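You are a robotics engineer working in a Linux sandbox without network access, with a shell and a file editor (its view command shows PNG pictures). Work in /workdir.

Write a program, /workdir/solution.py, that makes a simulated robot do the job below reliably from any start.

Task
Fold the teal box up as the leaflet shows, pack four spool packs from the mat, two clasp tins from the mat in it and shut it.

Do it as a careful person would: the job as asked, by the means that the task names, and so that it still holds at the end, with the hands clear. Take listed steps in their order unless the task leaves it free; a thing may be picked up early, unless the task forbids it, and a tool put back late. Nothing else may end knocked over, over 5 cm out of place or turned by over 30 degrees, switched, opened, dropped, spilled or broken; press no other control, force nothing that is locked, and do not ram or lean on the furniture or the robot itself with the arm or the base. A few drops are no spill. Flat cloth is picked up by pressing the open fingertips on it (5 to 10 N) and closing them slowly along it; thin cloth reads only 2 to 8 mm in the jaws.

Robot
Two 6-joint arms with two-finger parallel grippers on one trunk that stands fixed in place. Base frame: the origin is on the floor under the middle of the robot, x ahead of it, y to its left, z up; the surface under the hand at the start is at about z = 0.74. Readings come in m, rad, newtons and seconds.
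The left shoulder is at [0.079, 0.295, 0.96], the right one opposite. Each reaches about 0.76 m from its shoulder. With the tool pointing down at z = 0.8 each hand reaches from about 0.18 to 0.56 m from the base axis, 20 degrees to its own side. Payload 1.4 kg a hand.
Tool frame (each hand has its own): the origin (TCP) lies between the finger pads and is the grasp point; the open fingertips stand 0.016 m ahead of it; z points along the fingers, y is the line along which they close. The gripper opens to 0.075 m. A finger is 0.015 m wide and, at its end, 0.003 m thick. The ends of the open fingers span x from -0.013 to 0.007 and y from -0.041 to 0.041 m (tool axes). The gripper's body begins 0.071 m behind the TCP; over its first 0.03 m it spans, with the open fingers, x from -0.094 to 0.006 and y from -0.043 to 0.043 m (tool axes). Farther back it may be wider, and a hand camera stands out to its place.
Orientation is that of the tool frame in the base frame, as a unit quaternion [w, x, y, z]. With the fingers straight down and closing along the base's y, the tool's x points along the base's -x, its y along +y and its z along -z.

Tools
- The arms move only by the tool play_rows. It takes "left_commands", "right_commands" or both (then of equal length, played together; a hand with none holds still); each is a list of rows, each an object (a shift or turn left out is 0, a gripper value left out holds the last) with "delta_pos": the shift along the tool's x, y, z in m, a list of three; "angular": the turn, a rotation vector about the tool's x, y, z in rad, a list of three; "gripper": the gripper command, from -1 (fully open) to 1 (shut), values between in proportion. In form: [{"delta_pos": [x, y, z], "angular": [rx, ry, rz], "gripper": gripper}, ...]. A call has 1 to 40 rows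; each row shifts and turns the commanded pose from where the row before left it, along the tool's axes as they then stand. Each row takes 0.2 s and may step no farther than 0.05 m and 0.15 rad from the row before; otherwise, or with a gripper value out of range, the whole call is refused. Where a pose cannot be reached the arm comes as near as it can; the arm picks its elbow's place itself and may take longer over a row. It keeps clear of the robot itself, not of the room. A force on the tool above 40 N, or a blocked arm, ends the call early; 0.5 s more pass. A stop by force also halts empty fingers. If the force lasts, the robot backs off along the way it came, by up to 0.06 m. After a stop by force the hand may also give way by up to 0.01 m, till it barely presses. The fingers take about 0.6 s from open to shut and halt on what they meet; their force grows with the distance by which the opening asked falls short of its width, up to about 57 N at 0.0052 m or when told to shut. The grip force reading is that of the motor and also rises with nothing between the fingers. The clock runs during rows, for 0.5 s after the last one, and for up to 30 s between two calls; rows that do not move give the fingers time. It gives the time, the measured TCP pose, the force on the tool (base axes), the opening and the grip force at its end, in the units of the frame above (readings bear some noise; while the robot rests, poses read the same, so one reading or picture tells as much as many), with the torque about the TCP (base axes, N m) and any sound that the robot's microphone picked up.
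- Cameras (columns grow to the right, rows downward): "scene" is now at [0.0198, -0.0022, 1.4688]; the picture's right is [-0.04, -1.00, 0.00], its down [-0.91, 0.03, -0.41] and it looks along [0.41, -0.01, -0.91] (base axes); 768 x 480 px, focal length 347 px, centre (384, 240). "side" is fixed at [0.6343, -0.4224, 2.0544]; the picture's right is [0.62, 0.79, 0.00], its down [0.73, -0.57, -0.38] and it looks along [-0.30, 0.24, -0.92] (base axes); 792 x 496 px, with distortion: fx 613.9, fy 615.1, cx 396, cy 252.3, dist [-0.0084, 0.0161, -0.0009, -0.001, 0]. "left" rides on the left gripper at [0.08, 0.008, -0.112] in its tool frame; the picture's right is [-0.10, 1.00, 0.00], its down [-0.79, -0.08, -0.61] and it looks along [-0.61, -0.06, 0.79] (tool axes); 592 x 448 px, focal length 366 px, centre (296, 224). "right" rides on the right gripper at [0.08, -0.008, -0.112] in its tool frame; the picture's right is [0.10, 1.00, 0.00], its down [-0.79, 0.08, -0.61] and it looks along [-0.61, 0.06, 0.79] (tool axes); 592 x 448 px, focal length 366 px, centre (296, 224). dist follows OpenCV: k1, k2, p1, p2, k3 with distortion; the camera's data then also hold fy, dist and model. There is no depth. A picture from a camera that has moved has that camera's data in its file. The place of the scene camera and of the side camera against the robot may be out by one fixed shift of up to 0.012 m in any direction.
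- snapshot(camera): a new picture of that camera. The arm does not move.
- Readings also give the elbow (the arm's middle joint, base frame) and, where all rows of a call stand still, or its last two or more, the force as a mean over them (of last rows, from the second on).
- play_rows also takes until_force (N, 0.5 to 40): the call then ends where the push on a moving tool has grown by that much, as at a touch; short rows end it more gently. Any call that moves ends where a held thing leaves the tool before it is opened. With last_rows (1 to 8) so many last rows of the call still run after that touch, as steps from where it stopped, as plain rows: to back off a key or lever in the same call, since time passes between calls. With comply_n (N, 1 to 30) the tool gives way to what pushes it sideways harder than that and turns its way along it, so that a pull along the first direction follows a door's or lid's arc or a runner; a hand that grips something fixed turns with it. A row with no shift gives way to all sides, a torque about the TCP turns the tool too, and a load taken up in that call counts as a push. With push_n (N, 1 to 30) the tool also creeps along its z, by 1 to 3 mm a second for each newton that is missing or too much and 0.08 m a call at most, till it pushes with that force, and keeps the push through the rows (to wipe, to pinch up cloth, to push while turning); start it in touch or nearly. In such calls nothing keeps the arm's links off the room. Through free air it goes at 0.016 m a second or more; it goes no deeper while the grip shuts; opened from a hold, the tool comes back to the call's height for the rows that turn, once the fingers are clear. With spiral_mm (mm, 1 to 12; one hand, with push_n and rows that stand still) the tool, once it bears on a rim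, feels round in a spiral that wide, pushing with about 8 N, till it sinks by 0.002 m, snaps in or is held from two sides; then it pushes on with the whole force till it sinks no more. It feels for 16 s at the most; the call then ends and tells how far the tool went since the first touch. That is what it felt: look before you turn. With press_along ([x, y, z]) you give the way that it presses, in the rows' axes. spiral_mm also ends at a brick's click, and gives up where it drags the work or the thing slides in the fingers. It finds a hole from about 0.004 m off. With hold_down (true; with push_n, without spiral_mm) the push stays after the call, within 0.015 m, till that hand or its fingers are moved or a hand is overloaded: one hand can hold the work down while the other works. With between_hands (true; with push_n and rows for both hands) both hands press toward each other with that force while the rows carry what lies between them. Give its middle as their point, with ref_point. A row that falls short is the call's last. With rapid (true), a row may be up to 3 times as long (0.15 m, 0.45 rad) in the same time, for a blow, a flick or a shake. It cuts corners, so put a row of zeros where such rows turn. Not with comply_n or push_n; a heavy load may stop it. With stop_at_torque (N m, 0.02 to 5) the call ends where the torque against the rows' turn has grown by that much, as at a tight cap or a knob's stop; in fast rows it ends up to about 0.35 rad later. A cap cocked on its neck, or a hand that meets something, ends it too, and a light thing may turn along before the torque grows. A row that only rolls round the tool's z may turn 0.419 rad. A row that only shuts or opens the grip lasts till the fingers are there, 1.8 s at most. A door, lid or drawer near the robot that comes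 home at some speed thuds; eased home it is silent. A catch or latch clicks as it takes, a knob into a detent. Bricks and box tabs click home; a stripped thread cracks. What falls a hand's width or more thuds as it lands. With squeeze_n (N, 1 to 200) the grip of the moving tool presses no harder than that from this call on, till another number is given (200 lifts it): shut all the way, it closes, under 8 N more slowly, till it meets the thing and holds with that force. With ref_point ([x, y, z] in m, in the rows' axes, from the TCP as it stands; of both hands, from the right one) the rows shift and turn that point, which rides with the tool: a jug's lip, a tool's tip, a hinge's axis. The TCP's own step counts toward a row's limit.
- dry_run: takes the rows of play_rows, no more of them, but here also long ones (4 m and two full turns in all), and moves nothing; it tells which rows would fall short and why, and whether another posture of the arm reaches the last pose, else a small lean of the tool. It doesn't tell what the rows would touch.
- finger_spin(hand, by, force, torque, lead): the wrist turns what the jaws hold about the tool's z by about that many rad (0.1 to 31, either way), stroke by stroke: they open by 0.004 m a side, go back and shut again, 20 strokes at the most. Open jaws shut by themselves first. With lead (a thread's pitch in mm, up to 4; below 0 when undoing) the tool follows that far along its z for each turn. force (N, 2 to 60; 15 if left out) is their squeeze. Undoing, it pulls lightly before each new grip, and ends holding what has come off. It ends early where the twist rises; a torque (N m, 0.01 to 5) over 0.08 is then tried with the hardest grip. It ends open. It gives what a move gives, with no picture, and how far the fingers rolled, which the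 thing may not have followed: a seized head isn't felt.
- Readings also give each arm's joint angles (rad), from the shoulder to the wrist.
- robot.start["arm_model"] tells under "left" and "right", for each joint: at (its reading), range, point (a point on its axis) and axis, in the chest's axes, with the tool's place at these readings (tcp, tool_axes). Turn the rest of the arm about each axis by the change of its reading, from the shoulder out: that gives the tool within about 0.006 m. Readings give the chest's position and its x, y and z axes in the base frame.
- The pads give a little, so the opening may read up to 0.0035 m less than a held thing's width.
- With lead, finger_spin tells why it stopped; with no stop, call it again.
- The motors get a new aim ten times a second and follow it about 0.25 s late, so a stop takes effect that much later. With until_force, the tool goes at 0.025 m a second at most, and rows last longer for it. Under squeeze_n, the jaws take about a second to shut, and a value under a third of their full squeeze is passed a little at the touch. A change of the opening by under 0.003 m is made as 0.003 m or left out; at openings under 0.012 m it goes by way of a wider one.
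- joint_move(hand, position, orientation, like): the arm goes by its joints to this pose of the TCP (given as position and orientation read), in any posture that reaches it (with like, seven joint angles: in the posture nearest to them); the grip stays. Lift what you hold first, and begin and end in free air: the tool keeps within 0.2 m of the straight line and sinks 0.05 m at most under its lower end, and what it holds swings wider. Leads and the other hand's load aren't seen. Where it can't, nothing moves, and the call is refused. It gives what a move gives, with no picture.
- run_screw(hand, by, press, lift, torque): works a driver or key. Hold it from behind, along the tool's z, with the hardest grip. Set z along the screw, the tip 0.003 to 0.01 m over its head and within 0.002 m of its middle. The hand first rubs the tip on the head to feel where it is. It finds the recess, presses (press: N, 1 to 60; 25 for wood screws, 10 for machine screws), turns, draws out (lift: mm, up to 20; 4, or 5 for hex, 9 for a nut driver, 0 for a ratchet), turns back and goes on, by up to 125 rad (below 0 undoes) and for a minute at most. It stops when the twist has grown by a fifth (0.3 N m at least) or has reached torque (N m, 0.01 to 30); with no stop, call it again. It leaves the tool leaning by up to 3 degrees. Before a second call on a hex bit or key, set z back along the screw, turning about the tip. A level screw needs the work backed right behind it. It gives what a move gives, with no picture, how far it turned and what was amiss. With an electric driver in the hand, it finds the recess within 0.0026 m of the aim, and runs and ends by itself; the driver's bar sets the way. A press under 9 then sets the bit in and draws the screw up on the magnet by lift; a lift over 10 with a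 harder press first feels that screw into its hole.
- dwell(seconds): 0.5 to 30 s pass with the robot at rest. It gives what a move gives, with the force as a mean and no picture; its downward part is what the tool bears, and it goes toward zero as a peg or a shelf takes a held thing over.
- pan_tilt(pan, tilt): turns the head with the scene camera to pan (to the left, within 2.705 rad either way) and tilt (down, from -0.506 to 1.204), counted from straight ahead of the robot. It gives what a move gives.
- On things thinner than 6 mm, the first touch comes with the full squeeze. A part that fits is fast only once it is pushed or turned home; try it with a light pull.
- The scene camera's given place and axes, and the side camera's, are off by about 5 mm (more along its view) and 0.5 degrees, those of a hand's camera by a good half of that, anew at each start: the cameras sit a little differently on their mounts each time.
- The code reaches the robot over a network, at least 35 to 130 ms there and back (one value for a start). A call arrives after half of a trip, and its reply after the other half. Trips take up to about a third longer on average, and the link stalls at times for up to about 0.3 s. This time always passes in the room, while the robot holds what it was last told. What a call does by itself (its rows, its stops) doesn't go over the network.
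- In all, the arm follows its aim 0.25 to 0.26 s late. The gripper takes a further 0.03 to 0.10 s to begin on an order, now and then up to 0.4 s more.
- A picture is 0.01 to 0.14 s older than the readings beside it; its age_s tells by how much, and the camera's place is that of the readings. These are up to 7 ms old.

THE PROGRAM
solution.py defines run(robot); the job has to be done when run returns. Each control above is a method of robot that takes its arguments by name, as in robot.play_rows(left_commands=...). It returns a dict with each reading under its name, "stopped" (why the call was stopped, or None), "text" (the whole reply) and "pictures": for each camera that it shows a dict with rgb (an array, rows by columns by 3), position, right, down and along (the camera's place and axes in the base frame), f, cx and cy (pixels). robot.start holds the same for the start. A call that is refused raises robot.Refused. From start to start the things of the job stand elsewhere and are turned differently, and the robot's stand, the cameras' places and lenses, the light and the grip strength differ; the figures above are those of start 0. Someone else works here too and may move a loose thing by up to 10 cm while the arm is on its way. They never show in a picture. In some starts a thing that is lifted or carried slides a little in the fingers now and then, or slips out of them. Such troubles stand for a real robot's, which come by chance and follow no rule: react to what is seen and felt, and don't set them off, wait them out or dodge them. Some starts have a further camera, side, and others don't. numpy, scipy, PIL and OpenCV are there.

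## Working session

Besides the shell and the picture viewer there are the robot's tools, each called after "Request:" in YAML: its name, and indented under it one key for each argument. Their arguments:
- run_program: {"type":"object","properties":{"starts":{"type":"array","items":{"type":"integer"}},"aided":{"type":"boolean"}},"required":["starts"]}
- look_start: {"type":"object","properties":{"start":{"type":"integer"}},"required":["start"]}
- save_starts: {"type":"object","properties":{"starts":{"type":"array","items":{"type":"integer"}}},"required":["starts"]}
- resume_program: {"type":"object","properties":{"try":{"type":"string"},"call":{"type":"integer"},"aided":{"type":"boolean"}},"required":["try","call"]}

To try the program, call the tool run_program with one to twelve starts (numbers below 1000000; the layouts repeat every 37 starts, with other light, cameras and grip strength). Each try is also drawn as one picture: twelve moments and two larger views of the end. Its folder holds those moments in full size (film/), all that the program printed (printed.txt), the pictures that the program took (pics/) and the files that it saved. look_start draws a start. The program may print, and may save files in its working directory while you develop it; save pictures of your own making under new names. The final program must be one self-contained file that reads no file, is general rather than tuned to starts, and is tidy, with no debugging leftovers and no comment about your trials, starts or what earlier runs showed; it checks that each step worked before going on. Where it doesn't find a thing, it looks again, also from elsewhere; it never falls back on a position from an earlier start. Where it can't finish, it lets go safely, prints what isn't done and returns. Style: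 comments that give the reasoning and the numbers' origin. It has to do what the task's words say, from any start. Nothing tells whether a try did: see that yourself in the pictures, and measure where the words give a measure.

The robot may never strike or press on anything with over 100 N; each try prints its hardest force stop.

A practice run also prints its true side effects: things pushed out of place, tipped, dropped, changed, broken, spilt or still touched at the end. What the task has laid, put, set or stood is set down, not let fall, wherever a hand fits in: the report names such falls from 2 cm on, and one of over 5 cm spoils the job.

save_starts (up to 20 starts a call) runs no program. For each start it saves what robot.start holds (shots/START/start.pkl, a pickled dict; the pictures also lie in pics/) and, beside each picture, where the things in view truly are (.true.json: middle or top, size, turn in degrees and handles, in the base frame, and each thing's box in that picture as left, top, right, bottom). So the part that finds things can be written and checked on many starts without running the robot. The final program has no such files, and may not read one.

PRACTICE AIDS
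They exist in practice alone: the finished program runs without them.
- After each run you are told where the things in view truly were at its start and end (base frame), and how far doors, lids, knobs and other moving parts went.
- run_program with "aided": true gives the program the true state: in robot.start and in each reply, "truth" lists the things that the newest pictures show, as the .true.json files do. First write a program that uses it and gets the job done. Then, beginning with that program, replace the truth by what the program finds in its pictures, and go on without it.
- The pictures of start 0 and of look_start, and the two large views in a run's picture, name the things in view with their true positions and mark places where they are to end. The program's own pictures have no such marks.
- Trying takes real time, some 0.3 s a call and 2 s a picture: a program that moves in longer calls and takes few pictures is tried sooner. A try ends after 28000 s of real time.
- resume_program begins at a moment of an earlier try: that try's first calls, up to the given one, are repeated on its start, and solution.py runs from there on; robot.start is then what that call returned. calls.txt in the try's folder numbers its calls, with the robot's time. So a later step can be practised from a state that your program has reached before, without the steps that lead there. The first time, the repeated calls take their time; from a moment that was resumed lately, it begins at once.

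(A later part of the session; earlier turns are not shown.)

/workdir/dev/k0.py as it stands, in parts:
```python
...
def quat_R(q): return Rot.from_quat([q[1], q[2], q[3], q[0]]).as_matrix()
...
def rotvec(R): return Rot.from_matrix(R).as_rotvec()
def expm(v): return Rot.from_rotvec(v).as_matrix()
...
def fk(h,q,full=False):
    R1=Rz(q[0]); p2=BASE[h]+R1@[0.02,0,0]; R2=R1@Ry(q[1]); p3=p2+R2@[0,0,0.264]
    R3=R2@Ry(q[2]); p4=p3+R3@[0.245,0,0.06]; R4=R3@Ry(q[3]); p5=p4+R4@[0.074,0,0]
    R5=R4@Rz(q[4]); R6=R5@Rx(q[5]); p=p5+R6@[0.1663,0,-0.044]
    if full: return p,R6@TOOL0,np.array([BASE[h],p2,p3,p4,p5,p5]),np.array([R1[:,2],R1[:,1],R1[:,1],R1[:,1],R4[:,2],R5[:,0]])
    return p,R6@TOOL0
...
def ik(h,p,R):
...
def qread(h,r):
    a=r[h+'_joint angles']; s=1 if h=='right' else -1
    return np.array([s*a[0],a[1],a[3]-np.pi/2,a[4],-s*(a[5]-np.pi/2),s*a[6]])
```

```bash
cd /workdir; cat > dev/m0.py <<'E'
exec(open('/workdir/dev/k0.py').read())
np.set_printoptions(precision=4,suppress=True,linewidth=200)
HALF=np.array([(0.038,0.1972),(0.038,0.2002),(0.069,0.2002),(0.069,0.1972),(0.0908,0.1972),(0.0935,0.1463),(0.0935,0.1400),(0.0965,0.1400),(0.0965,0.0845),(0.099,0.0845),(0.099,0.1424),(0.137,0.1424),(0.1472,0.124),(0.1472,0.0845),(0.1495,0.0835),
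 (0.1495,-0.0835),(0.1472,-0.0845),(0.1472,-0.124),(0.137,-0.1424),(0.099,-0.1424),(0.099,-0.0845),(0.0965,-0.0845),(0.0965,-0.14),(0.092,-0.14),(0.094,-0.146),(0.105,-0.151),(0.116,-0.160),(0.128,-0.176),(0.1364,-0.195),(0.1364,-0.2776),(0.093,-0.295),(0.092,-0.303),(0.088,-0.303),(0.075,-0.347)])
OUT=np.vstack([HALF,HALF[::-1]*[-1,1]])
SLOTS=[np.array([(s*0.035,0.0775),(s*0.071,0.0775),(s*0.071,0.083),(s*0.035,0.083)])[::-s] for s in (1,-1)]
def cam_R(c): return np.array([c['right'],c['down'],c['along']]).T
def project(c,P,R=None,t=None):
    R=cam_R(c) if R is None else R; t=c['position'] if t is None else t
    X=(P-t)@R; z=np.maximum(X[...,2],1e-3); return np.stack([c['cx']-0.5+c['f']*X[...,0]/z,c['cy']-0.5+c['f']*X[...,1]/z],-1)
def tealness(rgb):
    a=rgb.astype(np.float32); return (a[...,1]+a[...,2])/2-a[...,0]
def toworld(uv,pose,z=0.743):
    c,s=np.cos(pose[2]),np.sin(pose[2]); return np.c_[pose[0]+c*uv[:,0]-s*uv[:,1],pose[1]+s*uv[:,0]+c*uv[:,1],np.full(len(uv),z)]
def samples(polys,step=0.004):
    P=[];N=[];I=[]
    for k,poly in enumerate(polys):
        for i in range(len(poly)):
            a,b=poly[i],poly[(i+1)%len(poly)]; L=np.linalg.norm(b-a); n=int(L/step)
            for j in range(n):
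                P.append(a+(b-a)*(j+.5)/n); d=(b-a)/L; N.append([-d[1],d[0]]); I.append((k,i))
    return np.array(P),np.array(N),np.array(I)
def search(T,V,px,nrm,rng,thr=8):
    s=np.arange(-rng-3,rng+3.01,0.5); X=px[:,None]+nrm[:,None]*s[None,:,None]; X=X.astype(np.float32)
    t=cv2.remap(T,X[...,0],X[...,1],cv2.INTER_LINEAR,borderValue=np.nan); v=cv2.remap(V,X[...,0],X[...,1],cv2.INTER_LINEAR)
    g=np.nan_to_num(t[:,4:-8]-t[:,8:-4],nan=0); g=np.where(v[:,12:]>0,g,0); ss=s[6:-6]
    k=np.argmax(g*np.exp(-(ss/rng)**2*0.5),1).clip(1,len(ss)-2); i=np.arange(len(k)); a,b,c=g[i,k-1],g[i,k],g[i,k+1]
    off=ss[k]+0.5*np.clip(0.5*(a-c)/np.minimum(a-2*b+c,-1e-6),-1,1)
    return off,b>thr
def fitcam(c,pose,P2,N2,R=None,t=None,ranges=(40,40,25,15,8,4,3,3)):
    T=cv2.GaussianBlur(tealness(c['rgb']),(0,0),0.7); V=((c['rgb'][...,0]>100)).astype(np.float32)
    R=cam_R(c) if R is None else R; u,_,vt=np.linalg.svd(R); R=u@vt; t=c['position'].copy() if t is None else t
    P=toworld(P2,pose); Pn=toworld(P2+N2*1e-4,pose); Pt=toworld(P2+N2[:,::-1]*[1,-1]*1e-4,pose); x=np.zeros(6); R0,t0=R,t
    for rg in ranges:
        px=project(c,P,R,t); tn=project(c,Pt,R,t)-px; n=tn[:,::-1]*[1,-1]; n/=np.linalg.norm(n,axis=1)[:,None]; n*=np.sign(((project(c,Pn,R,t)-px)*n).sum(1))[:,None]
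        off,ok=search(T,V,px.clip(-1000,2000),n,rg); ok&=((P-t)@R)[:,2]>0.02
        tg=px+n*off[:,None]
        for it in range(5):
            f=lambda x:((project(c,P,R0@expm(x[:3]),t0+x[3:])-tg)*n).sum(1)
            r=f(x); J=np.array([(f(x+np.eye(6)[i]*1e-5)-r)/1e-5 for i in range(6)]).T
            sg=max(0.5,rg/4); w=ok/(1+(r/sg)**2)/sg**2*0.2; L=np.diag(1/np.array([.06]*3+[.015]*3)**2)
            Hh=J.T@(J*w[:,None])+L; x=x-np.linalg.solve(Hh,J.T@(w*r)+L@x)
        R,t=R0@expm(x[:3]),t0+x[3:]
    r=f(x); return R,t,r,ok,np.linalg.inv(Hh),tg
E
cat > dev/t2.py <<'E'
exec(open('/workdir/dev/m0.py').read())
log=pickle.load(open('runs/006_start9/log.pkl','rb'))
pose=(0.397,-0.143,np.arctan2(0.435-0.377,0.466+0.028))
P2,N2,I=samples([OUT]+SLOTS)
ims=[];res=[]
for h,q,r in log:
    c=r['pictures'][h]; R,t,rr,ok,C,tg=fitcam(c,pose,P2,N2)
    print(h,ok.sum(),(np.abs(rr[ok])<1).sum(),np.degrees(rotvec(cam_R(c).T@R)),(t-c['position'])*1000,np.sqrt(np.diag(C))[3:]*1000)
    im=c['rgb'][...,::-1].copy()
    for poly in [OUT]+SLOTS:
        cv2.polylines(im,[(project(c,toworld(poly,pose),R,t)*16).astype(np.int32)],True,(0,0,255),1,cv2.LINE_AA,4)
    ims.append(cv2.resize(im,(444,336))); res.append((R,t,rr,ok,C,tg))
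pickle.dump(res,open('view/res.pkl','wb'))
cv2.imwrite('view/a.png',np.vstack([np.hstack(ims[i*4:i*4+4]) for i in range(4)]))
E
python3 dev/t2.py
```

```text
scene 503 414 [-0.154  -0.303   0.5955] [-2.9653  3.862   6.6155] [3.0653 3.8937 3.0422]
right 165 140 [-2.7819 -3.3871 -5.1946] [-8.5789  8.7196  0.8901] [3.028  2.364  1.1298]
right 178 161 [-4.0516  6.8732  0.21  ] [-21.7729  -2.5142  -4.5449] [2.4365 0.9046 1.1942]
right 288 260 [-2.7622  6.651   2.0804] [-20.7678  -0.8789  -2.5911] [1.0065 0.853  0.552 ]
right 143 121 [-4.2092 -1.4553 -5.5867] [3.647  0.2615 5.6752] [2.6266 1.6226 1.1404]
right 51 23 [ 1.2419 -0.0879 -5.1371] [-10.0944 -20.0722   8.4695] [ 4.3258 11.9146  7.5153]
right 141 127 [-6.1613  1.7987 -4.1112] [ 0.4835  0.0795 -6.1013] [5.7321 4.3895 1.5118]
right 241 196 [-0.937  -1.7885 -7.0728] [0.2542 1.0877 8.3768] [0.8921 0.4877 0.5723]
right 184 140 [-5.8747  0.8897 -1.15  ] [-5.802   4.3295 -4.2761] [2.6153 2.1568 1.3912]
right 169 159 [-5.2402  1.7697 -6.7185] [ -7.089   -4.8649 -12.9959] [4.2267 2.7787 3.1052]
right 156 132 [-4.709   3.7198  0.3671] [-7.3995  0.9455  6.6822] [1.0173 1.6577 1.8152]
right 211 188 [-5.452  -2.3037 -3.1692] [-8.1882  2.664  -5.777 ] [1.091  0.8488 1.4659]
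right 182 175 [-6.2275  4.15   -1.3983] [-12.5658  -3.8157  -7.8082] [2.6705 2.7252 1.3978]
right 231 218 [-6.3633  3.9138 -4.4945] [-16.4158  -9.8339 -15.2556] [0.737  0.7139 0.986 ]
right 218 195 [-6.534   3.6004 -4.4321] [-13.0489  -7.2377 -16.2834] [0.596  0.8239 1.1006]
right 210 189 [-0.5318 -3.4706 -4.5734] [-6.7769 10.491   1.8788] [2.4953 2.0338 1.0902]
right 195 186 [0.478  6.8707 1.3742] [-22.0949   3.8429   7.6108] [2.1352 1.2223 0.9999]
right 127 104 [-2.467  -3.7205 -3.7927] [-7.5007  4.5279  5.1679] [2.1143 3.3334 1.1265]
right 127 114 [-6.3746  0.0952 -0.7406] [ 1.8077 -4.1879  3.3754] [1.949  1.1152 1.5332]
right 195 140 [-6.7178 -0.0968 -1.9473] [-7.4574 -0.3579 -8.9417] [1.6423 1.5772 0.8829]
right 188 173 [-5.3392 -1.0479  0.6066] [-11.9889   6.6943  -3.5486] [0.7896 1.9528 1.3923]
right 139 132 [-6.4233  3.8128 -1.3511] [-11.4114  -5.3076  -9.3348] [2.616  2.7603 2.0316]
right 215 202 [-5.4244  6.3136 -2.1028] [-19.3906  -6.3435 -10.1735] [0.8735 0.7472 1.3387]
left 116 109 [ 1.8014  3.0102 -6.1247] [ 9.402   2.1093 14.5868] [3.5149 2.6472 2.1769]
left 139 136 [ 1.5901  5.4952 -5.0314] [ 1.7348 -4.9635 14.0226] [5.263  5.0459 2.7959]
left 153 140 [-0.3555  2.3703 -5.6813] [-0.8206 -3.8727 -2.8428] [4.1476 2.2323 4.0974]
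left 229 206 [ 0.2197  2.1792 -6.547 ] [-7.5205  7.3838 -7.5422] [0.5973 1.0068 1.5671]
left 143 137 [ 1.6074  4.3747 -4.621 ] [10.9495  0.8775  5.5412] [3.3641 1.6496 2.5084]
left 148 141 [-0.3426  2.4673 -6.7514] [-8.1731  1.1453 -5.9878] [1.0295 1.0457 0.9557]
left 300 266 [-0.1345  2.3815 -6.1733] [-10.2492  -2.4395  -6.5633] [0.8211 0.4876 0.8467]
left 258 233 [-0.3721  2.7582 -5.7378] [-7.6509 -5.1984  0.6965] [1.1704 0.392  0.6296]
left 137 130 [ 1.2436  3.443  -5.7042] [ 3.5727 -4.2715  0.4622] [2.2072 2.746  2.1933]
left 201 187 [ 0.8201  2.8417 -5.7555] [ 2.1039 -2.843   6.6644] [1.6506 0.644  1.8821]
left 147 117 [-0.7496  1.6909 -5.6772] [ -3.7227   6.1766 -11.5504] [1.3933 1.0059 1.3719]
left 339 299 [-1.5428  3.7609 -5.0059] [-9.2769  8.7049 -9.2523] [0.9011 0.3902 0.829 ]
left 333 296 [-1.6538  4.1691 -5.0953] [ -8.1317  11.7892 -10.3184] [0.9054 0.4266 1.0941]
left 182 175 [-1.697   3.0882 -5.7455] [ -5.2171  13.1638 -12.3011] [1.4458 0.7632 0.492 ]
left 229 201 [-1.3346  3.1106 -5.4759] [-11.6569   6.2142  -4.0001] [1.0066 0.4106 0.7151]
left 178 147 [-0.0716  3.6667 -4.6145] [-8.6685 13.7272  0.6239] [2.4735 0.8663 1.3893]
left 173 170 [-1.2981  3.8803 -5.2939] [-8.1941 15.3552 -9.4499] [3.3163 1.3228 2.4565]
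left 220 211 [ 0.9438  2.9351 -5.5659] [ 2.2599 -3.0918  3.3234] [0.8429 0.8314 0.7653]
left 208 190 [ 1.592   3.6591 -5.3241] [8.4841 0.6331 9.2523] [1.7209 0.6416 1.7991]
left 129 129 [ 0.9907  3.0659 -5.7685] [ 4.8191 -0.9168  1.6927] [4.9247 3.7485 6.2484]
left 126 113 [-0.7841  1.6491 -5.2531] [ 1.8169 -1.9262 -8.5311] [3.4098 2.2751 2.4009]
left 183 166 [ 1.0343  5.0183 -4.7592] [ 6.4187 -8.9969 10.8664] [0.5594 1.2722 1.5016]
```

View /workdir/view/a.png

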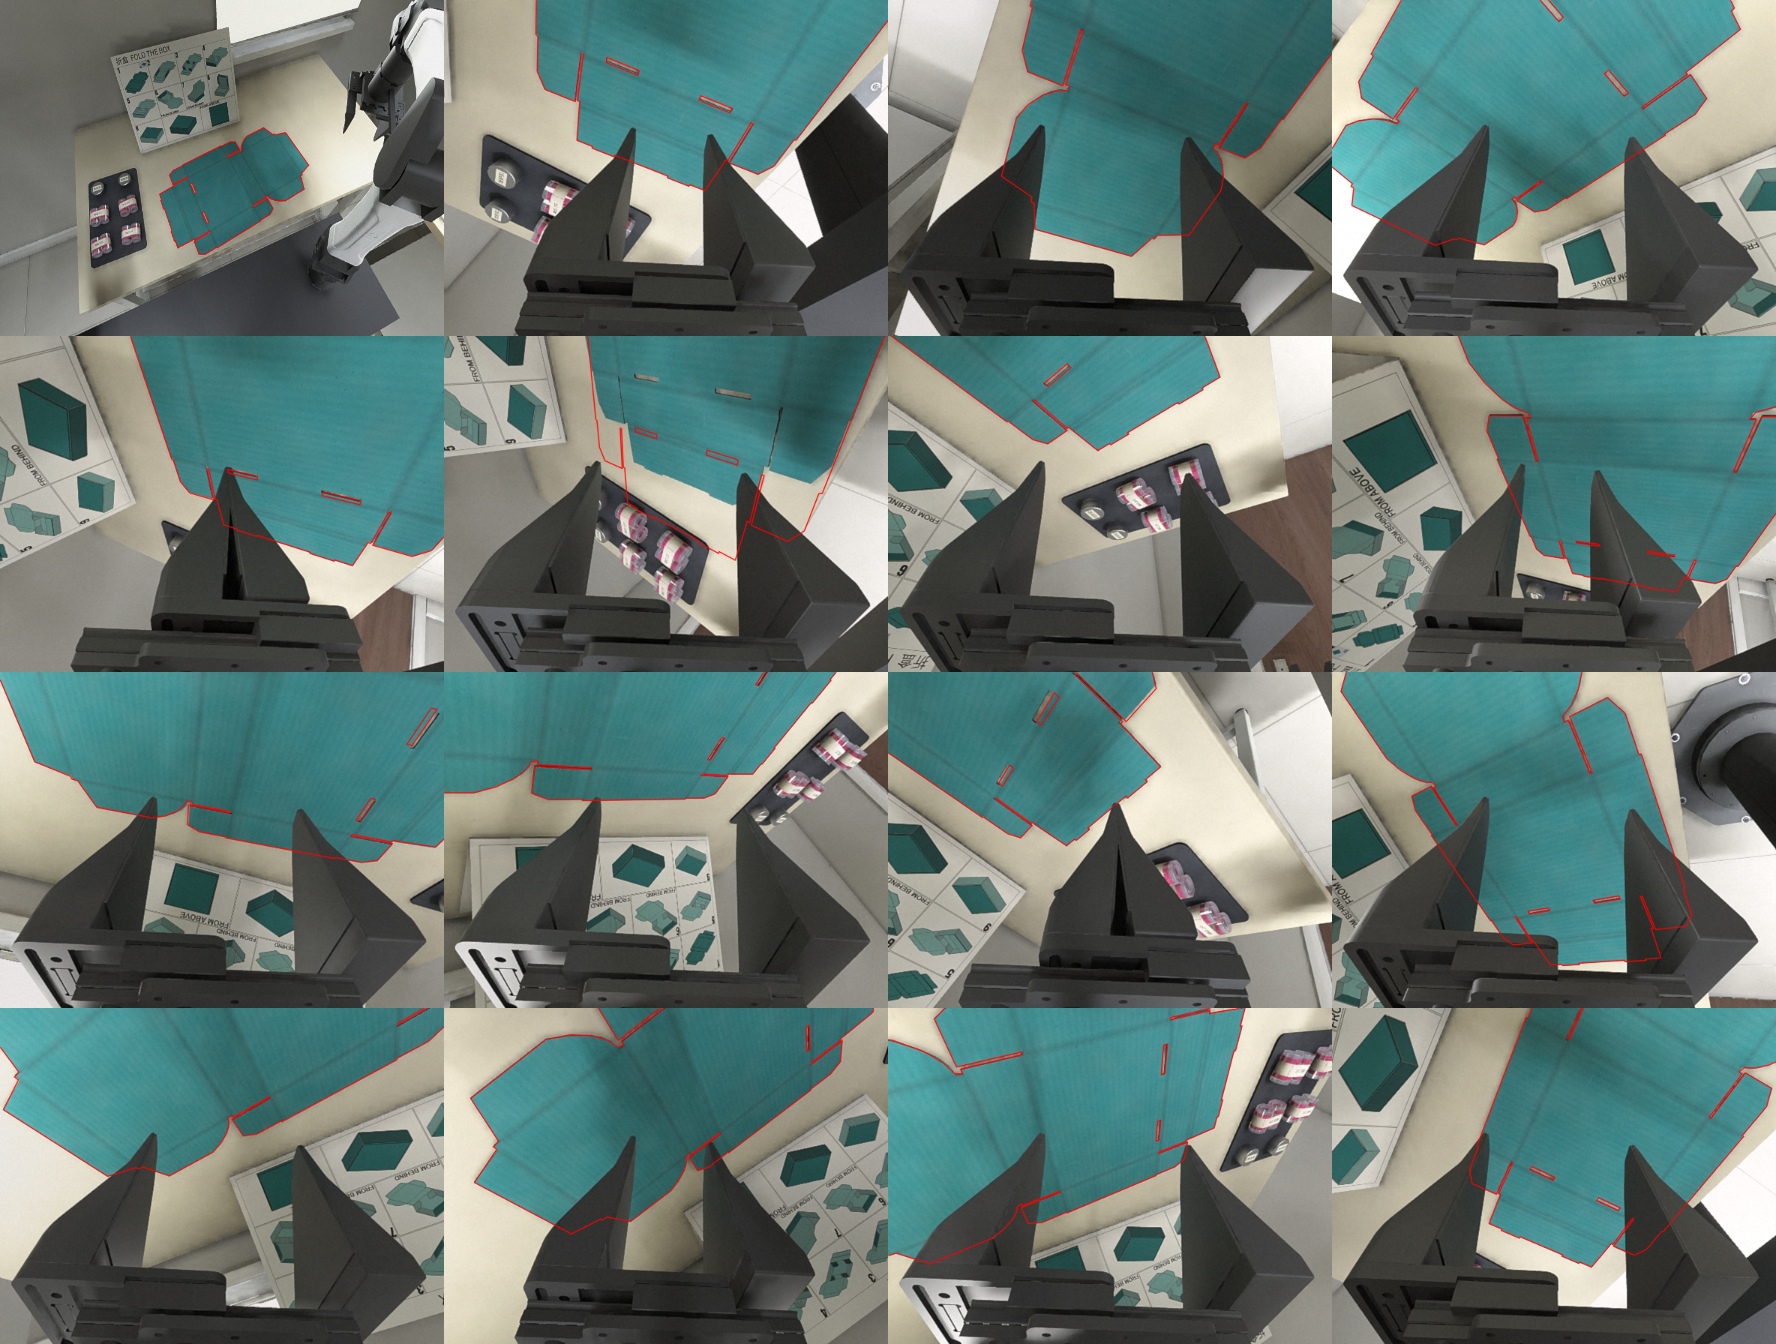

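```bash
cd /workdir; cat > dev/t3.py <<'E'
exec(open('/workdir/dev/m0.py').read())
from scipy.optimize import least_squares
log=pickle.load(open('runs/006_start9/log.pkl','rb')); res=pickle.load(open('view/res.pkl','rb'))
def gtorque(h,q):
    p,R,P,A=fk(h,q,True)
    com=[(P[1]+P[2])/2,(P[2]+P[3])/2,(P[3]+P[4])/2,P[4],P[4]+R[:,2]*0.07]; m=[1.2,0.9,0.45,0.4,0.7]
    return np.array([sum(A[j]@np.cross(com[k]-P[j],[0,0,-9.8*m[k]]) for k in range(max(0,j-1),5)) for j in range(6)])
for h in ('right','left'):
    data=[]
    for (hh,q,r),(R,t,rr,ok,C,tg) in zip(log,res):
        if hh!=h or (np.abs(rr[ok])<1).sum()<60: continue
        c=r['pictures'][h]; qm=qread(h,r); p0,R0=np.array(r[h+'_position']),quat_R(r[h+'_orientation']); qm=ik(h,p0,R0)
        data.append((qm,q[h],R0.T@cam_R(c),R0.T@(c['position']-p0),R,t,C,c))
    Rm=Rot.from_matrix([d[2] for d in data]).mean().as_matrix(); tm=np.mean([d[3] for d in data],0); print(Rm,tm,np.std([d[3] for d in data],0))
    for mode in range(5):
        def f(x,raw=False):
            out=[]
            for qm,qc,_,_,R,t,C,c in data:
                dq=x[:6].copy()
                g=gtorque(h,qm)
                if mode in(1,3,4): dq+=x[18:24]*g*0.01
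                if mode in(2,3): dq+=x[24:30]*np.tanh((qc-qm)/0.005)*0.01
                if mode in(4,): dq+=x[24:30]*(qm-qm0)*0.1
                p,Rt=fk(h,qm+dq); Rc=Rt@Rm@expm(x[6:9]); tc=p+Rt@(tm+x[9:12])
                Rb=expm(x[12:15]); tc=Rb@(tc-[.4,-.14,.74])+[.4,-.14,.74]+x[15:18]; Rc=Rb@Rc
                e=np.r_[rotvec(Rc.T@R),t-tc]
                out.append(e if raw else np.linalg.cholesky(np.linalg.inv(C+np.diag([1e-3]*3+[3e-4]*3)**2)).T@e)
            if raw: return np.array(out)
            return np.r_[np.concatenate(out),x[:6]/0.1,x[6:9]/0.006,x[9:12]/0.003,x[12:15]/0.002,x[15:18]/0.001,x[18:]/3]
        qm0=np.mean([d[0] for d in data],0)
        s=least_squares(f,np.zeros(30),loss='soft_l1'); e=f(s.x,True)
        print(h,mode,'cost %.0f'%s.cost,'dq',np.degrees(s.x[:6]).round(2),'cam',np.degrees(s.x[6:9]).round(2),(s.x[9:12]*1000).round(1),'base',np.degrees(s.x[12:15]).round(2),(s.x[15:18]*1000).round(1),'\n   ',s.x[18:].round(2),'res',np.degrees(e[:,:3]).std(0).round(2),(e[:,3:]*1000).std(0).round(1))
E
python3 dev/t3.py
```

```text
Traceback (most recent call last):
  File "/workdir/dev/t3.py", line 12, in <module>
    c=r['pictures'][h]; qm=qread(h,r); p0,R0=np.array(r[h+'_position']),quat_R(r[h+'_orientation']); qm=ik(h,p0,R0)
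                           ~~~~~^^^^^
  File "<string>", line 35, in qread
KeyError: 'right_joint angles'
```

```bash
cd /workdir; python3 - <<'E'
import pickle
log=pickle.load(open('runs/006_start9/log.pkl','rb'))
r=log[1][2]; print({k:v for k,v in r.items() if k not in('pictures','truth')}); print({k:v for k,v in r['pictures']['right'].items() if k!='rgb'})
E
sed -i "s/qm=qread(h,r); p0,R0=.*/Rm0=cam_R(st['pictures'][h]); R00=quat_R(st[h+'_orientation']); R0=cam_R(c)@(R00.T@Rm0).T; p0=c['position']-R0@(R00.T@(st['pictures'][h]['position']-st[h+'_position'])); qm=ik(h,p0,R0)/" dev/t3.py; sed -i "2i st=pickle.load(open('shots/9/start.pkl','rb'))" dev/t3.py; python3 dev/t3.py
python3 - <<'E'
exec(open('/workdir/dev/m0.py').read())
for h in ('left','right'):
    A=[];T=[];F=[]
    for s in range(37):
        st=pickle.load(open(f'shots/{s}/start.pkl','rb')); c=st['pictures'][h]; R0=quat_R(st[h+'_orientation'])
        A.append(R0.T@cam_R(c)); T.append(R0.T@(c['position']-st[h+'_position'])); F.append([c['f'],c['cx'],c['cy'],'dist' in c, c['rgb'].shape[0],st['pictures']['scene']['f'],'dist' in st['pictures']['scene']])
    M=Rot.from_matrix(A).mean(); print(M.as_matrix(),M.as_rotvec(),np.degrees((M.inv()*Rot.from_matrix(A)).as_rotvec().std(0)),np.mean(T,0),np.std(T,0),np.min(F,0),np.max(F,0))
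E
```

```text
{'stopped': None, 'text': 'taken', 'taken': ''}
{'position': array([ 0.3914, -0.1892,  1.0222]), 'right': array([-0.9173, -0.3849, -0.1019]), 'down': array([-0.3724,  0.7391,  0.5613]), 'along': array([-0.1407,  0.5528, -0.8214]), 'f': 365.7, 'cx': 296.0, 'cy': 224.0, 'age_s': 0.046}
[[ 0.0965 -0.7854 -0.6114]
 [ 0.9953  0.0771  0.0581]
 [ 0.0016 -0.6141  0.7892]] [ 0.0798 -0.0083 -0.1109] [0. 0. 0.]
right 0 cost 140 dq [ 0.2  -0.9   0.84 -6.33  0.45 -2.75] cam [-0.56  0.09  0.13] [-0.1 -2.3 -1. ] base [-0.29  0.02  0.01] [-22.1  -0.8   0.3] 
    [0. 0. 0. 0. 0. 0. 0. 0. 0. 0. 0. 0.] res [0.54 0.64 0.24] [3.4 3.5 3.4]
right 1 cost 121 dq [ 0.31 -2.35  1.3  -6.19  0.37 -2.75] cam [-0.52  0.08  0.12] [-0.3 -2.6 -0.2] base [-0.09 -0.02 -0.01] [-20.4  -0.3   0.2] 
    [-0.    0.24 -0.06  0.92  1.43  0.    0.    0.    0.    0.    0.    0.  ] res [0.54 0.62 0.25] [3.3 3.4 3.3]
right 2 cost 110 dq [ 0.18 -0.8   0.59 -6.09  0.43 -2.74] cam [-0.55  0.1   0.15] [ 0.1 -2.5 -0.3] base [-0.12 -0.1  -0.01] [-22.3  -0.4   0.8] 
    [ 0.   -0.    0.    0.    0.   -0.   -0.35  0.07 -0.17 -0.27 -0.29 -0.09] res [0.51 0.66 0.19] [3.3 3.6 3.4]
right 3 cost 95 dq [ 0.21 -2.04  0.94 -5.95  0.42 -2.76] cam [-0.51  0.11  0.16] [-0.2 -2.8  0.2] base [-0.05 -0.08 -0.02] [-21.   -0.2   0. ] 
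    [ 0.    0.19 -0.03  0.48  0.75  0.   -0.34  0.03 -0.11 -0.25 -0.3  -0.13] res [0.51 0.63 0.19] [3.2 3.6 3.3]
right 4 cost 115 dq [ 0.26  1.97 -0.59 -6.44  0.36 -2.76] cam [-0.54  0.1   0.15] [ 0.  -2.7 -1.1] base [-0.16 -0.03 -0.01] [-21.1  -0.3   0.3] 
    [-0.   -0.79  0.66  0.11  9.33  0.   -0.02  0.63 -0.08 -0.09  0.38 -0.01] res [0.55 0.66 0.22] [3.3 3.2 3.4]
[[-0.0977 -0.7864 -0.61  ]
 [ 0.9952 -0.0772 -0.0598]
 [-0.0001 -0.6129  0.7902]] [ 0.0799  0.0083 -0.1114] [0. 0. 0.]
left 0 cost 175 dq [ 0.71  0.45 -0.06 -0.01 -2.12 -5.9 ] cam [0.   0.1  0.04] [-3.1  0.4 -0.4] base [ 0.13 -0.27 -0.02] [-0.7  5.1  0.5] 
    [0. 0. 0. 0. 0. 0. 0. 0. 0. 0. 0. 0.] res [0.81 0.75 0.3 ] [3.2 4.  5.9]
left 1 cost 162 dq [ 0.73 -1.28  1.17 -0.09 -2.   -5.83] cam [ 0.08  0.02 -0.04] [-3.5  0.9  2.8] base [ 0.08 -0.15 -0.04] [-0.4  3.9 -0. ] 
    [-0.    0.15 -0.21  1.13  2.37  0.    0.    0.    0.    0.    0.    0.  ] res [0.8  0.7  0.23] [3.1 3.9 5.8]
left 2 cost 119 dq [ 0.6   0.76 -0.43  0.09 -2.18 -6.  ] cam [-0.06  0.08  0.  ] [-3.1  0.9 -0.1] base [ 0.12 -0.41 -0.02] [-0.7  6.7  1.1] 
    [ 0.   -0.   -0.   -0.   -0.   -0.   -0.38 -0.02 -0.03 -0.14 -0.27 -0.18] res [0.79 0.75 0.21] [3.2 3.8 5.9]
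left 3 cost 103 dq [ 0.66 -0.67 -0.19  0.03 -2.12 -5.93] cam [-0.03  0.03 -0.04] [-3.3  1.1  1.1] base [ 0.11 -0.32 -0.04] [-0.4  5.3 -0. ] 
    [-0.    0.15  0.08  0.74  0.64 -0.   -0.34 -0.2  -0.09 -0.12 -0.3  -0.16] res [0.8  0.72 0.19] [3.1 3.8 5.9]
left 4 cost 151 dq [ 0.66 -0.27 -0.56  0.29 -2.07 -5.9 ] cam [ 0.02  0.04 -0.03] [-3.3  0.9  0.9] base [ 0.07 -0.34 -0.02] [-0.6  5.6 -0.1] 
    [ 0.    0.08  0.15 -0.04  0.36  0.   -0.09 -0.01 -0.02 -0.09 -0.1   0.  ] res [0.78 0.69 0.2 ] [3.  3.9 5.8]
[[-0.0975 -0.7871 -0.6091]
 [ 0.9952 -0.0772 -0.0595]
 [-0.0002 -0.612   0.7909]] [-0.4966 -0.5472  1.6017] [0.0652 0.0535 0.0656] [ 0.08    0.0078 -0.1118] [0.0004 0.0003 0.0001] [365.7 296.  224.    0.  448.  292.6   0. ] [365.7 296.  224.    0.  448.  398.9   0. ]
[[ 0.0974 -0.7872 -0.609 ]
 [ 0.9952  0.077   0.0597]
 [-0.0001 -0.6119  0.7909]] [-0.5334 -0.4836  1.4156] [0.0631 0.0675 0.0593] [ 0.08   -0.0078 -0.1111] [0.0003 0.0003 0.0002] [365.7 296.  224.    0.  448.  292.6   0. ] [365.7 296.  224.    0.  448.  398.9   0. ]
```

```bash
cd /workdir; cat > dev/t4.py <<'E'
exec(open('/workdir/dev/m0.py').read())
log=pickle.load(open('runs/006_start9/log.pkl','rb')); res=pickle.load(open('view/res.pkl','rb'))
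pose=(0.397,-0.143,np.arctan2(0.435-0.377,0.466+0.028))
# ortho mosaic from the hand pictures
rs=0.0002; v=np.arange(0.21,-0.36,-rs); u=np.arange(0.16,-0.16,-rs); V,U=np.meshgrid(v,u)
P=toworld(np.c_[U.ravel(),V.ravel()],pose); acc=np.zeros(U.shape+(3,),np.float32); W=np.zeros(U.shape,np.float32)
for (h,q,r),(R,t,rr,ok,C,tg) in zip(log,res):
    if h=='scene' or (np.abs(rr[ok])<1).sum()<100: continue
    c=r['pictures'][h]; m=project(c,P,R,t).reshape(U.shape+(2,)).astype(np.float32)
    im=c['rgb'].astype(np.float32); good=((im.max(2)>95)).astype(np.uint8); good[300:]=0; good=cv2.erode(cv2.morphologyEx(good,cv2.MORPH_CLOSE,np.ones((7,7))),np.ones((9,9))).astype(np.float32)
    d=np.linalg.norm(P-t,axis=1).reshape(U.shape); w=cv2.remap(good,m[...,0],m[...,1],cv2.INTER_LINEAR)*((t[2]-.743)/d**2/4)**4
    acc+=cv2.remap(im,m[...,0],m[...,1],cv2.INTER_CUBIC)*w[...,None]; W+=w
im=acc/(W[...,None]+1e-9); W2=W+W[::-1]; sym=((acc+acc[::-1])/(W2[...,None]+1e-9)).clip(0,255).astype(np.uint8)[...,::-1].copy()
for p in np.vstack([OUT]+SLOTS): cv2.circle(sym,(int(round((0.21-p[1])/rs)),int(round((0.16-p[0])/rs))),2,(0,0,255),-1)
cv2.imwrite('view/a.png',np.vstack([sym[:700,:1425],sym[:700,1425:2850]]))
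E
python3 dev/t4.py
```

```text
(no output)
```

View /workdir/view/a.png

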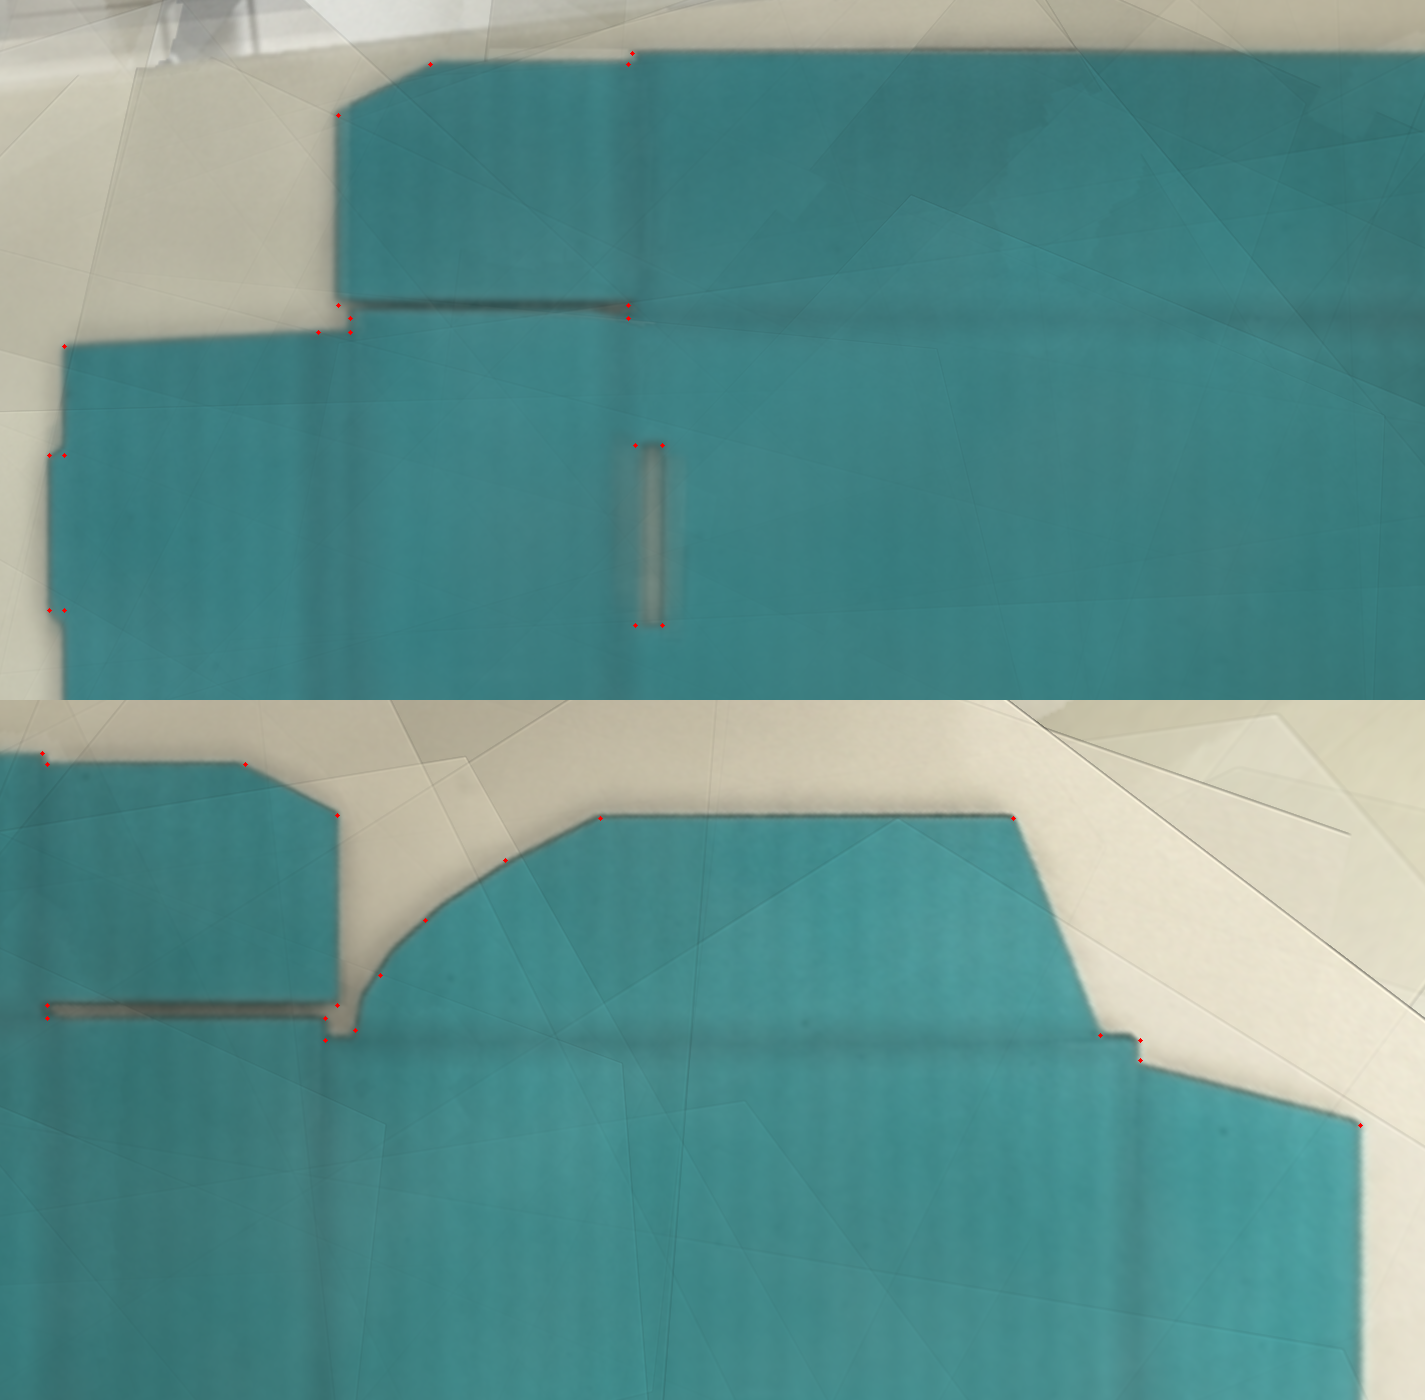

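```bash
cd /workdir; python3 - <<'E'
import re
s=open('dev/m0.py').read()
a=s.index('HALF='); b=s.index('OUT=')
s=s[:a]+'''HALF=np.array([(0.0355,0.1973),(0.038,0.2002),(0.069,0.2002),(0.071,0.1973),(0.0906,0.1973),(0.0935,0.1463),(0.0935,0.1400),(0.098,0.1400),(0.098,0.092),(0.0965,0.0845),(0.0995,0.0845),(0.0995,0.1424),(0.1375,0.1424),(0.1475,0.124),(0.1475,0.0835),(0.1495,0.0835),
 (0.1495,-0.0835),(0.1475,-0.0835),(0.1475,-0.124),(0.1375,-0.1424),(0.0995,-0.1424),(0.0995,-0.0845),(0.0965,-0.0845),(0.0965,-0.14),(0.093,-0.14),(0.093,-0.146),(0.101,-0.1474),(0.110,-0.153),(0.1194,-0.164),(0.1367,-0.1946),(0.1367,-0.2778),(0.093,-0.295),(0.093,-0.303),(0.0876,-0.303),(0.0757,-0.3473)])
'''+s[b:]
s=s.replace("(s*0.035,0.0775),(s*0.071,0.0775),(s*0.071,0.083),(s*0.035,0.083)","(s*0.035,0.0772),(s*0.0715,0.0772),(s*0.0715,0.082),(s*0.035,0.082)")
s=s.replace("V=((c['rgb'][...,0]>100)).astype(np.float32)","V=((c['rgb'][...,0]>95)|(T>15)).astype(np.float32)")
open('dev/m0.py','w').write(s)
E
cat > dev/t5.py <<'E'
exec(open('/workdir/dev/m0.py').read())
from scipy.optimize import least_squares
log=pickle.load(open('runs/006_start9/log.pkl','rb')); res=pickle.load(open('view/res.pkl','rb'))
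pose=(0.397,-0.143,np.arctan2(0.435-0.377,0.466+0.028))
P2,N2,I=samples([OUT]+SLOTS)
MR={'left':expm([-0.4966,-0.5472,1.6017]),'right':expm([-0.5334,-0.4836,1.4156])}; MT={'left':np.array([0.08,0.0078,-0.1115]),'right':np.array([0.08,-0.0078,-0.1115])}
def gtorque(h,q):
    p,R,P,A=fk(h,q,True)
    com=[(P[1]+P[2])/2,(P[2]+P[3])/2,(P[3]+P[4])/2,P[4],P[4]+R[:,2]*0.07]; m=[1.2,0.9,0.45,0.4,0.7]
    return np.array([sum(A[j]@np.cross(com[k]-P[j],[0,0,-9.8*m[k]]) for k in range(max(0,j-1),5)) for j in range(6)])
for h in ('right','left'):
    data=[]
    for (hh,q,r),(R,t,rr,ok,C,tg) in zip(log,res):
        if hh!=h or (np.abs(rr[ok])<1).sum()<60: continue
        c=r['pictures'][h]; R0=cam_R(c)@MR[h].T; p0=c['position']-R0@MT[h]; qm=ik(h,p0,R0)
        data.append(dict(qm=qm,qc=q[h],R=R,t=t,c=c,g=gtorque(h,qm),T=cv2.GaussianBlur(tealness(c['rgb']),(0,0),0.7),p0=p0,R0=R0))
    P=toworld(P2,pose); Pn=toworld(P2+N2*1e-4,pose); Pt=toworld(P2+N2[:,::-1]*[1,-1]*1e-4,pose)
    def measure(d,rg):
        c,R,t=d['c'],d['R'],d['t']
        px=project(c,P,R,t); tn=project(c,Pt,R,t)-px; n=tn[:,::-1]*[1,-1]; n/=np.linalg.norm(n,axis=1)[:,None]; n*=np.sign(((project(c,Pn,R,t)-px)*n).sum(1))[:,None]
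        V=((c['rgb'][...,0]>95)|(d['T']>15)).astype(np.float32)
        off,ok=search(d['T'],V,px.clip(-1000,2000),n,rg); ok&=((P-t)@R)[:,2]>0.02
        d['ok']=ok; d['n']=n[ok]; d['tg']=(px+n*off[:,None])[ok]
    def campose(d,x,mode):
        dq=x[:6]+(x[18:24]*d['g']*0.01 if mode&1 else 0)+(x[24:30]*np.tanh((d['qc']-d['qm'])/0.005)*0.01 if mode&2 else 0)
        p,Rt=fk(h,d['qm']+dq); Rc=Rt@MR[h]@expm(x[6:9]); tc=p+Rt@(MT[h]+x[9:12])
        Rb=expm(x[12:15]); return Rb@Rc,Rb@(tc-[.4,-.14,.74])+[.4,-.14,.74]+x[15:18]
    def f(x,mode):
        out=[]
        for d in data:
            R,t=campose(d,x,mode); out.append(((project(d['c'],P[d['ok']],R,t)-d['tg'])*d['n']).sum(1)*0.5)
        return np.r_[np.concatenate(out),x[:6]/0.1,x[6:9]/0.01,x[9:12]/0.01,x[12:15]/0.002,x[15:18]/0.05,x[18:]/3]
    for d in data: measure(d,3)
    x=np.zeros(30)
    for mode in (0,3,3,3,0,1,2):
        s=least_squares(f,x,args=(mode,),loss='soft_l1',x_scale='jac'); x=s.x
        print(h,mode,'cost %.0f med %.2f'%(s.cost,np.median(np.abs(s.fun))*2),'dq',np.degrees(x[:6]).round(2),'cam',np.degrees(x[6:9]).round(2),(x[9:12]*1000).round(1),'base',np.degrees(x[12:15]).round(2),(x[15:18]*1000).round(1),'\n   ',x[18:].round(2))
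        if mode==3:
            x3=x
            for d in data: d['R'],d['t']=campose(d,x,mode); measure(d,4)
    for d in data:
        R,t=campose(d,x3,3); Rt=R@expm(x3[6:9]).T@MR[h].T; p=t-Rt@(MT[h]+x3[9:12]); print('   tcp err',((p-d['p0'])*1000).round(1),d['qm'].round(2),np.median(np.abs(((project(d['c'],P[d['ok']],R,t)-d['tg'])*d['n']).sum(1))).round(2))
E
python3 dev/t5.py
```

```text
right 0 cost 940 med 0.77 dq [ 0.29 -0.31  0.25 -6.05  0.4  -2.61] cam [-0.61  0.27  0.2 ] [ 0.1 -3.5 -1.6] base [-0.28 -0.06 -0.  ] [-22.4  -1.1   0.7] 
    [0. 0. 0. 0. 0. 0. 0. 0. 0. 0. 0. 0.]
right 3 cost 577 med 0.47 dq [ 0.15 -2.02  0.54 -5.92  0.46 -2.75] cam [-0.51  0.23  0.17] [-0.1 -3.3  0.9] base [-0.1  -0.17 -0.  ] [-21.6  -0.2   0.4] 
    [ 0.    0.18  0.09  0.74  1.15  0.   -0.35  0.03 -0.03 -0.11 -0.35 -0.22]
right 3 cost 721 med 0.47 dq [ 0.15 -1.73  0.15 -5.93  0.43 -2.74] cam [-0.47  0.24  0.17] [-0.3 -3.2  0.4] base [-0.11 -0.19 -0.  ] [-22.2  -0.1   0.3] 
    [ 0.    0.16  0.17  0.57  1.04  0.   -0.34  0.04 -0.02 -0.12 -0.32 -0.21]
right 3 cost 713 med 0.45 dq [ 0.15 -1.57 -0.   -5.93  0.42 -2.74] cam [-0.46  0.24  0.18] [-0.4 -3.2  0.3] base [-0.12 -0.22 -0.  ] [-22.4   0.    0.7] 
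    [ 0.    0.15  0.19  0.52  1.09 -0.   -0.33  0.04 -0.02 -0.12 -0.31 -0.2 ]
right 0 cost 1036 med 0.79 dq [ 0.27 -0.17 -0.01 -5.94  0.35 -2.61] cam [-0.52  0.28  0.2 ] [-0.4 -3.4 -2. ] base [-0.28 -0.12 -0.  ] [-23.3  -0.5   0.2] 
    [0. 0. 0. 0. 0. 0. 0. 0. 0. 0. 0. 0.]
right 1 cost 855 med 0.60 dq [ 0.15 -1.47 -0.05 -6.37  0.42 -2.73] cam [-0.43  0.22  0.16] [-0.8 -2.9  1. ] base [-0.19 -0.27 -0.  ] [-22.    0.2   3.4] 
    [0.   0.14 0.37 0.55 2.7  0.   0.   0.   0.   0.   0.   0.  ]
right 2 cost 822 med 0.55 dq [ 0.19  0.14 -0.38 -5.66  0.36 -2.69] cam [-0.55  0.26  0.19] [ 0.1 -3.3 -1.2] base [-0.09 -0.37 -0.  ] [-23.3  -0.1   1.6] 
    [-0.    0.    0.   -0.    0.    0.   -0.4   0.08 -0.06 -0.17 -0.34 -0.04]
   tcp err [-5.  16.1  5. ] [ 0.68  0.36  0.14  0.99 -0.09 -1.19] 0.73
   tcp err [-3.  -0.9 -1.3] [-0.11  0.35  0.13  1.28  0.15  1.1 ] 0.33
   tcp err [-4.8 11.5  0.6] [ 0.49  0.6  -0.3   1.4  -0.05  1.3 ] 0.29
   tcp err [-2.4 10.6 13.8] [ 0.41  0.2   0.6   0.37  0.04 -1.04] 0.59
   tcp err [-3.8 13.6  3.7] [ 0.57  0.4  -0.12  1.14  0.14 -0.28] 0.48
   tcp err [ 1.9  1.2 10. ] [-0.06  0.36  0.29  0.76  0.24 -1.42] 0.56
   tcp err [-0.8  5.2  1.8] [ 0.23  0.23  0.21  1.08 -0.13  0.1 ] 0.42
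   tcp err [-1.  -1.3 -1.3] [-0.1   0.48 -0.03  1.17  0.56 -0.44] 0.32
   tcp err [-11.6  19.5  -1.2] [ 1.03  0.56 -0.07  1.13 -0.29  0.35] 0.97
   tcp err [-2.8 11.9  0.4] [ 0.45  0.05  0.57  0.96 -0.3  -0.63] 0.41
   tcp err [-2.2 -0.3  4.1] [-0.05  0.12  0.26  1.04  0.13  0.51] 0.33
   tcp err [-4.3 -8.  -2. ] [-0.41  0.14  0.42  1.06  0.46  0.13] 0.63
   tcp err [-2.2 -2.2 -2.5] [-0.05  0.16  0.38  1.1   0.47  0.08] 0.47
   tcp err [-2.9 12.7  3.8] [ 0.47  0.63 -0.45  1.4  -0.22 -1.53] 0.43
   tcp err [-6.6  5.2 13. ] [0.11 0.   0.43 0.82 0.03 1.8 ] 0.34
   tcp err [-4.3 11.5  8.8] [ 0.49  0.31  0.43  0.59 -0.33 -1.21] 0.67
   tcp err [-9.7 16.4  5.7] [ 0.85  0.45  0.3   0.58 -0.56 -0.45] 0.69
   tcp err [-4.3 14.3 -2.8] [ 0.61  0.55  0.08  1.08 -0.3  -0.2 ] 0.76
   tcp err [-11.1  16.1   4. ] [ 0.92  0.06  0.74  0.57 -0.67 -0.02] 0.69
   tcp err [-1.4  5.4  1.1] [0.22 0.38 0.06 1.1  0.03 0.4 ] 0.33
   tcp err [-4.8 -3.5  4.3] [-0.2  -0.14  0.73  0.79  0.38  0.7 ] 0.35
left 0 cost 1334 med 0.95 dq [ 0.71  1.1  -0.08 -0.32 -2.27 -5.86] cam [0.16 0.1  0.02] [-3.6  0.6 -1.2] base [ 0.02 -0.64  0.  ] [0.1 5.4 5.1] 
    [0. 0. 0. 0. 0. 0. 0. 0. 0. 0. 0. 0.]
left 3 cost 542 med 0.33 dq [ 0.55 -0.28 -0.19 -0.01 -2.26 -6.02] cam [-0.03  0.07 -0.01] [-3.3  1.   1.8] base [ 0.18 -0.46  0.  ] [0.2 7.1 1. ] 
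    [ 0.    0.11  0.03  0.67  1.08  0.   -0.35 -0.14 -0.05 -0.1  -0.24 -0.12]
left 3 cost 569 med 0.35 dq [ 0.51 -0.15 -0.19 -0.16 -2.22 -6.05] cam [-0.04  0.07 -0.01] [-3.3  1.   2.1] base [ 0.12 -0.49  0.  ] [0.3 7.4 2.1] 
    [-0.    0.1   0.06  0.7   1.29  0.   -0.37 -0.12 -0.03 -0.09 -0.24 -0.1 ]
left 3 cost 577 med 0.36 dq [ 0.51 -0.17 -0.2  -0.15 -2.22 -6.05] cam [-0.04  0.07 -0.01] [-3.4  1.   2.1] base [ 0.12 -0.5   0.  ] [0.3 7.4 2.1] 
    [-0.    0.1   0.06  0.7   1.29  0.   -0.37 -0.12 -0.03 -0.09 -0.24 -0.1 ]
left 0 cost 1436 med 0.97 dq [ 0.67  1.14  0.03 -0.46 -2.24 -5.89] cam [0.15 0.11 0.02] [-3.6  0.5 -1.2] base [-0.04 -0.66 -0.  ] [0.2 5.7 5.7] 
    [0. 0. 0. 0. 0. 0. 0. 0. 0. 0. 0. 0.]
left 1 cost 1305 med 0.89 dq [ 0.72 -1.78  1.95 -0.26 -2.26 -5.8 ] cam [ 0.19 -0.   -0.07] [-4.3  1.3  2.1] base [ 0.26 -0.52  0.  ] [ 1.1  4.5 -1. ] 
    [-0.    0.19 -0.34  1.09  2.39  0.    0.    0.    0.    0.    0.    0.  ]
left 2 cost 635 med 0.41 dq [ 0.48  1.35 -0.68  0.04 -2.29 -6.12] cam [-0.09  0.12  0.03] [-3.   0.7 -0.1] base [-0.02 -0.67 -0.  ] [0.5 8.  4.3] 
    [ 0.    0.    0.    0.    0.   -0.   -0.39 -0.07 -0.02 -0.12 -0.24 -0.12]
   tcp err [2.8 3.4 5.2] [-0.37  0.73 -0.11  0.98 -0.48 -0.75] 0.51
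   tcp err [ 0.   4.8 -0. ] [-0.99  0.86 -0.41  0.64  0.11 -1.36] 0.37
   tcp err [-1.6  0.2  2.7] [-0.54  0.87 -0.64  1.29 -0.25 -0.54] 0.35
   tcp err [-6.5  5.4 -7.2] [-1.27  0.55 -0.07  0.84  0.49  0.02] 0.32
   tcp err [-0.3  2.   1.6] [-0.79  0.38  0.06  0.86  0.1  -1.73] 0.2
   tcp err [-6.8  4.5 -3.7] [-1.03  0.64 -0.13  1.    0.25  0.2 ] 0.33
   tcp err [-9.   2.3 -4.4] [-0.96  0.45 -0.03  0.97  0.3   0.23] 0.4
   tcp err [-5.8  0.5  1.5] [-0.61  0.57 -0.21  1.04 -0.12  0.07] 0.47
   tcp err [-1.2  2.6 -0.6] [-0.88  1.04 -0.9   1.19  0.1  -0.89] 0.31
   tcp err [-3.2  2.   5.2] [-0.55  0.42  0.41  0.33 -0.42 -0.63] 0.26
   tcp err [0.1 1.7 0.6] [-0.84  0.72 -0.4   1.15  0.09 -1.2 ] 0.46
   tcp err [-6.8  7.1 -2.6] [-0.74 -0.07  0.97  0.   -0.18  1.56] 0.43
   tcp err [-5.9  8.3 -3. ] [-0.86 -0.24  0.97  0.27 -0.02  1.64] 0.38
   tcp err [-4.5 10.2 -7.1] [-1.06  0.8  -0.41  0.93  0.4   1.25] 0.4
   tcp err [-7.8  5.9 -1.9] [-0.82  0.6  -0.1   0.99 -0.07  1.11] 0.61
   tcp err [-3.8 11.3 -2.6] [-0.86  0.49  0.15  0.73 -0.1   1.84] 0.32
   tcp err [-3.8 11.1 -3.9] [-0.97  0.77 -0.45  0.83 -0.22  1.46] 0.25
   tcp err [-2.7  1.6  2.7] [-0.79  0.95 -0.74  1.15 -0.35 -0.77] 0.3
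   tcp err [-1.3  2.9  5.5] [-0.56  0.26  0.45  0.41 -0.43 -1.21] 0.31
   tcp err [0.1 1.7 2.4] [-0.71  0.51 -0.14  0.99  0.04 -1.14] 0.15
   tcp err [-0.5  2.   5.4] [-0.37  0.38  0.3   0.52 -0.36 -1.05] 0.36
   tcp err [-1.2  5.   1.7] [-1.11  0.43  0.31  0.05  0.13 -1.43] 0.23
```

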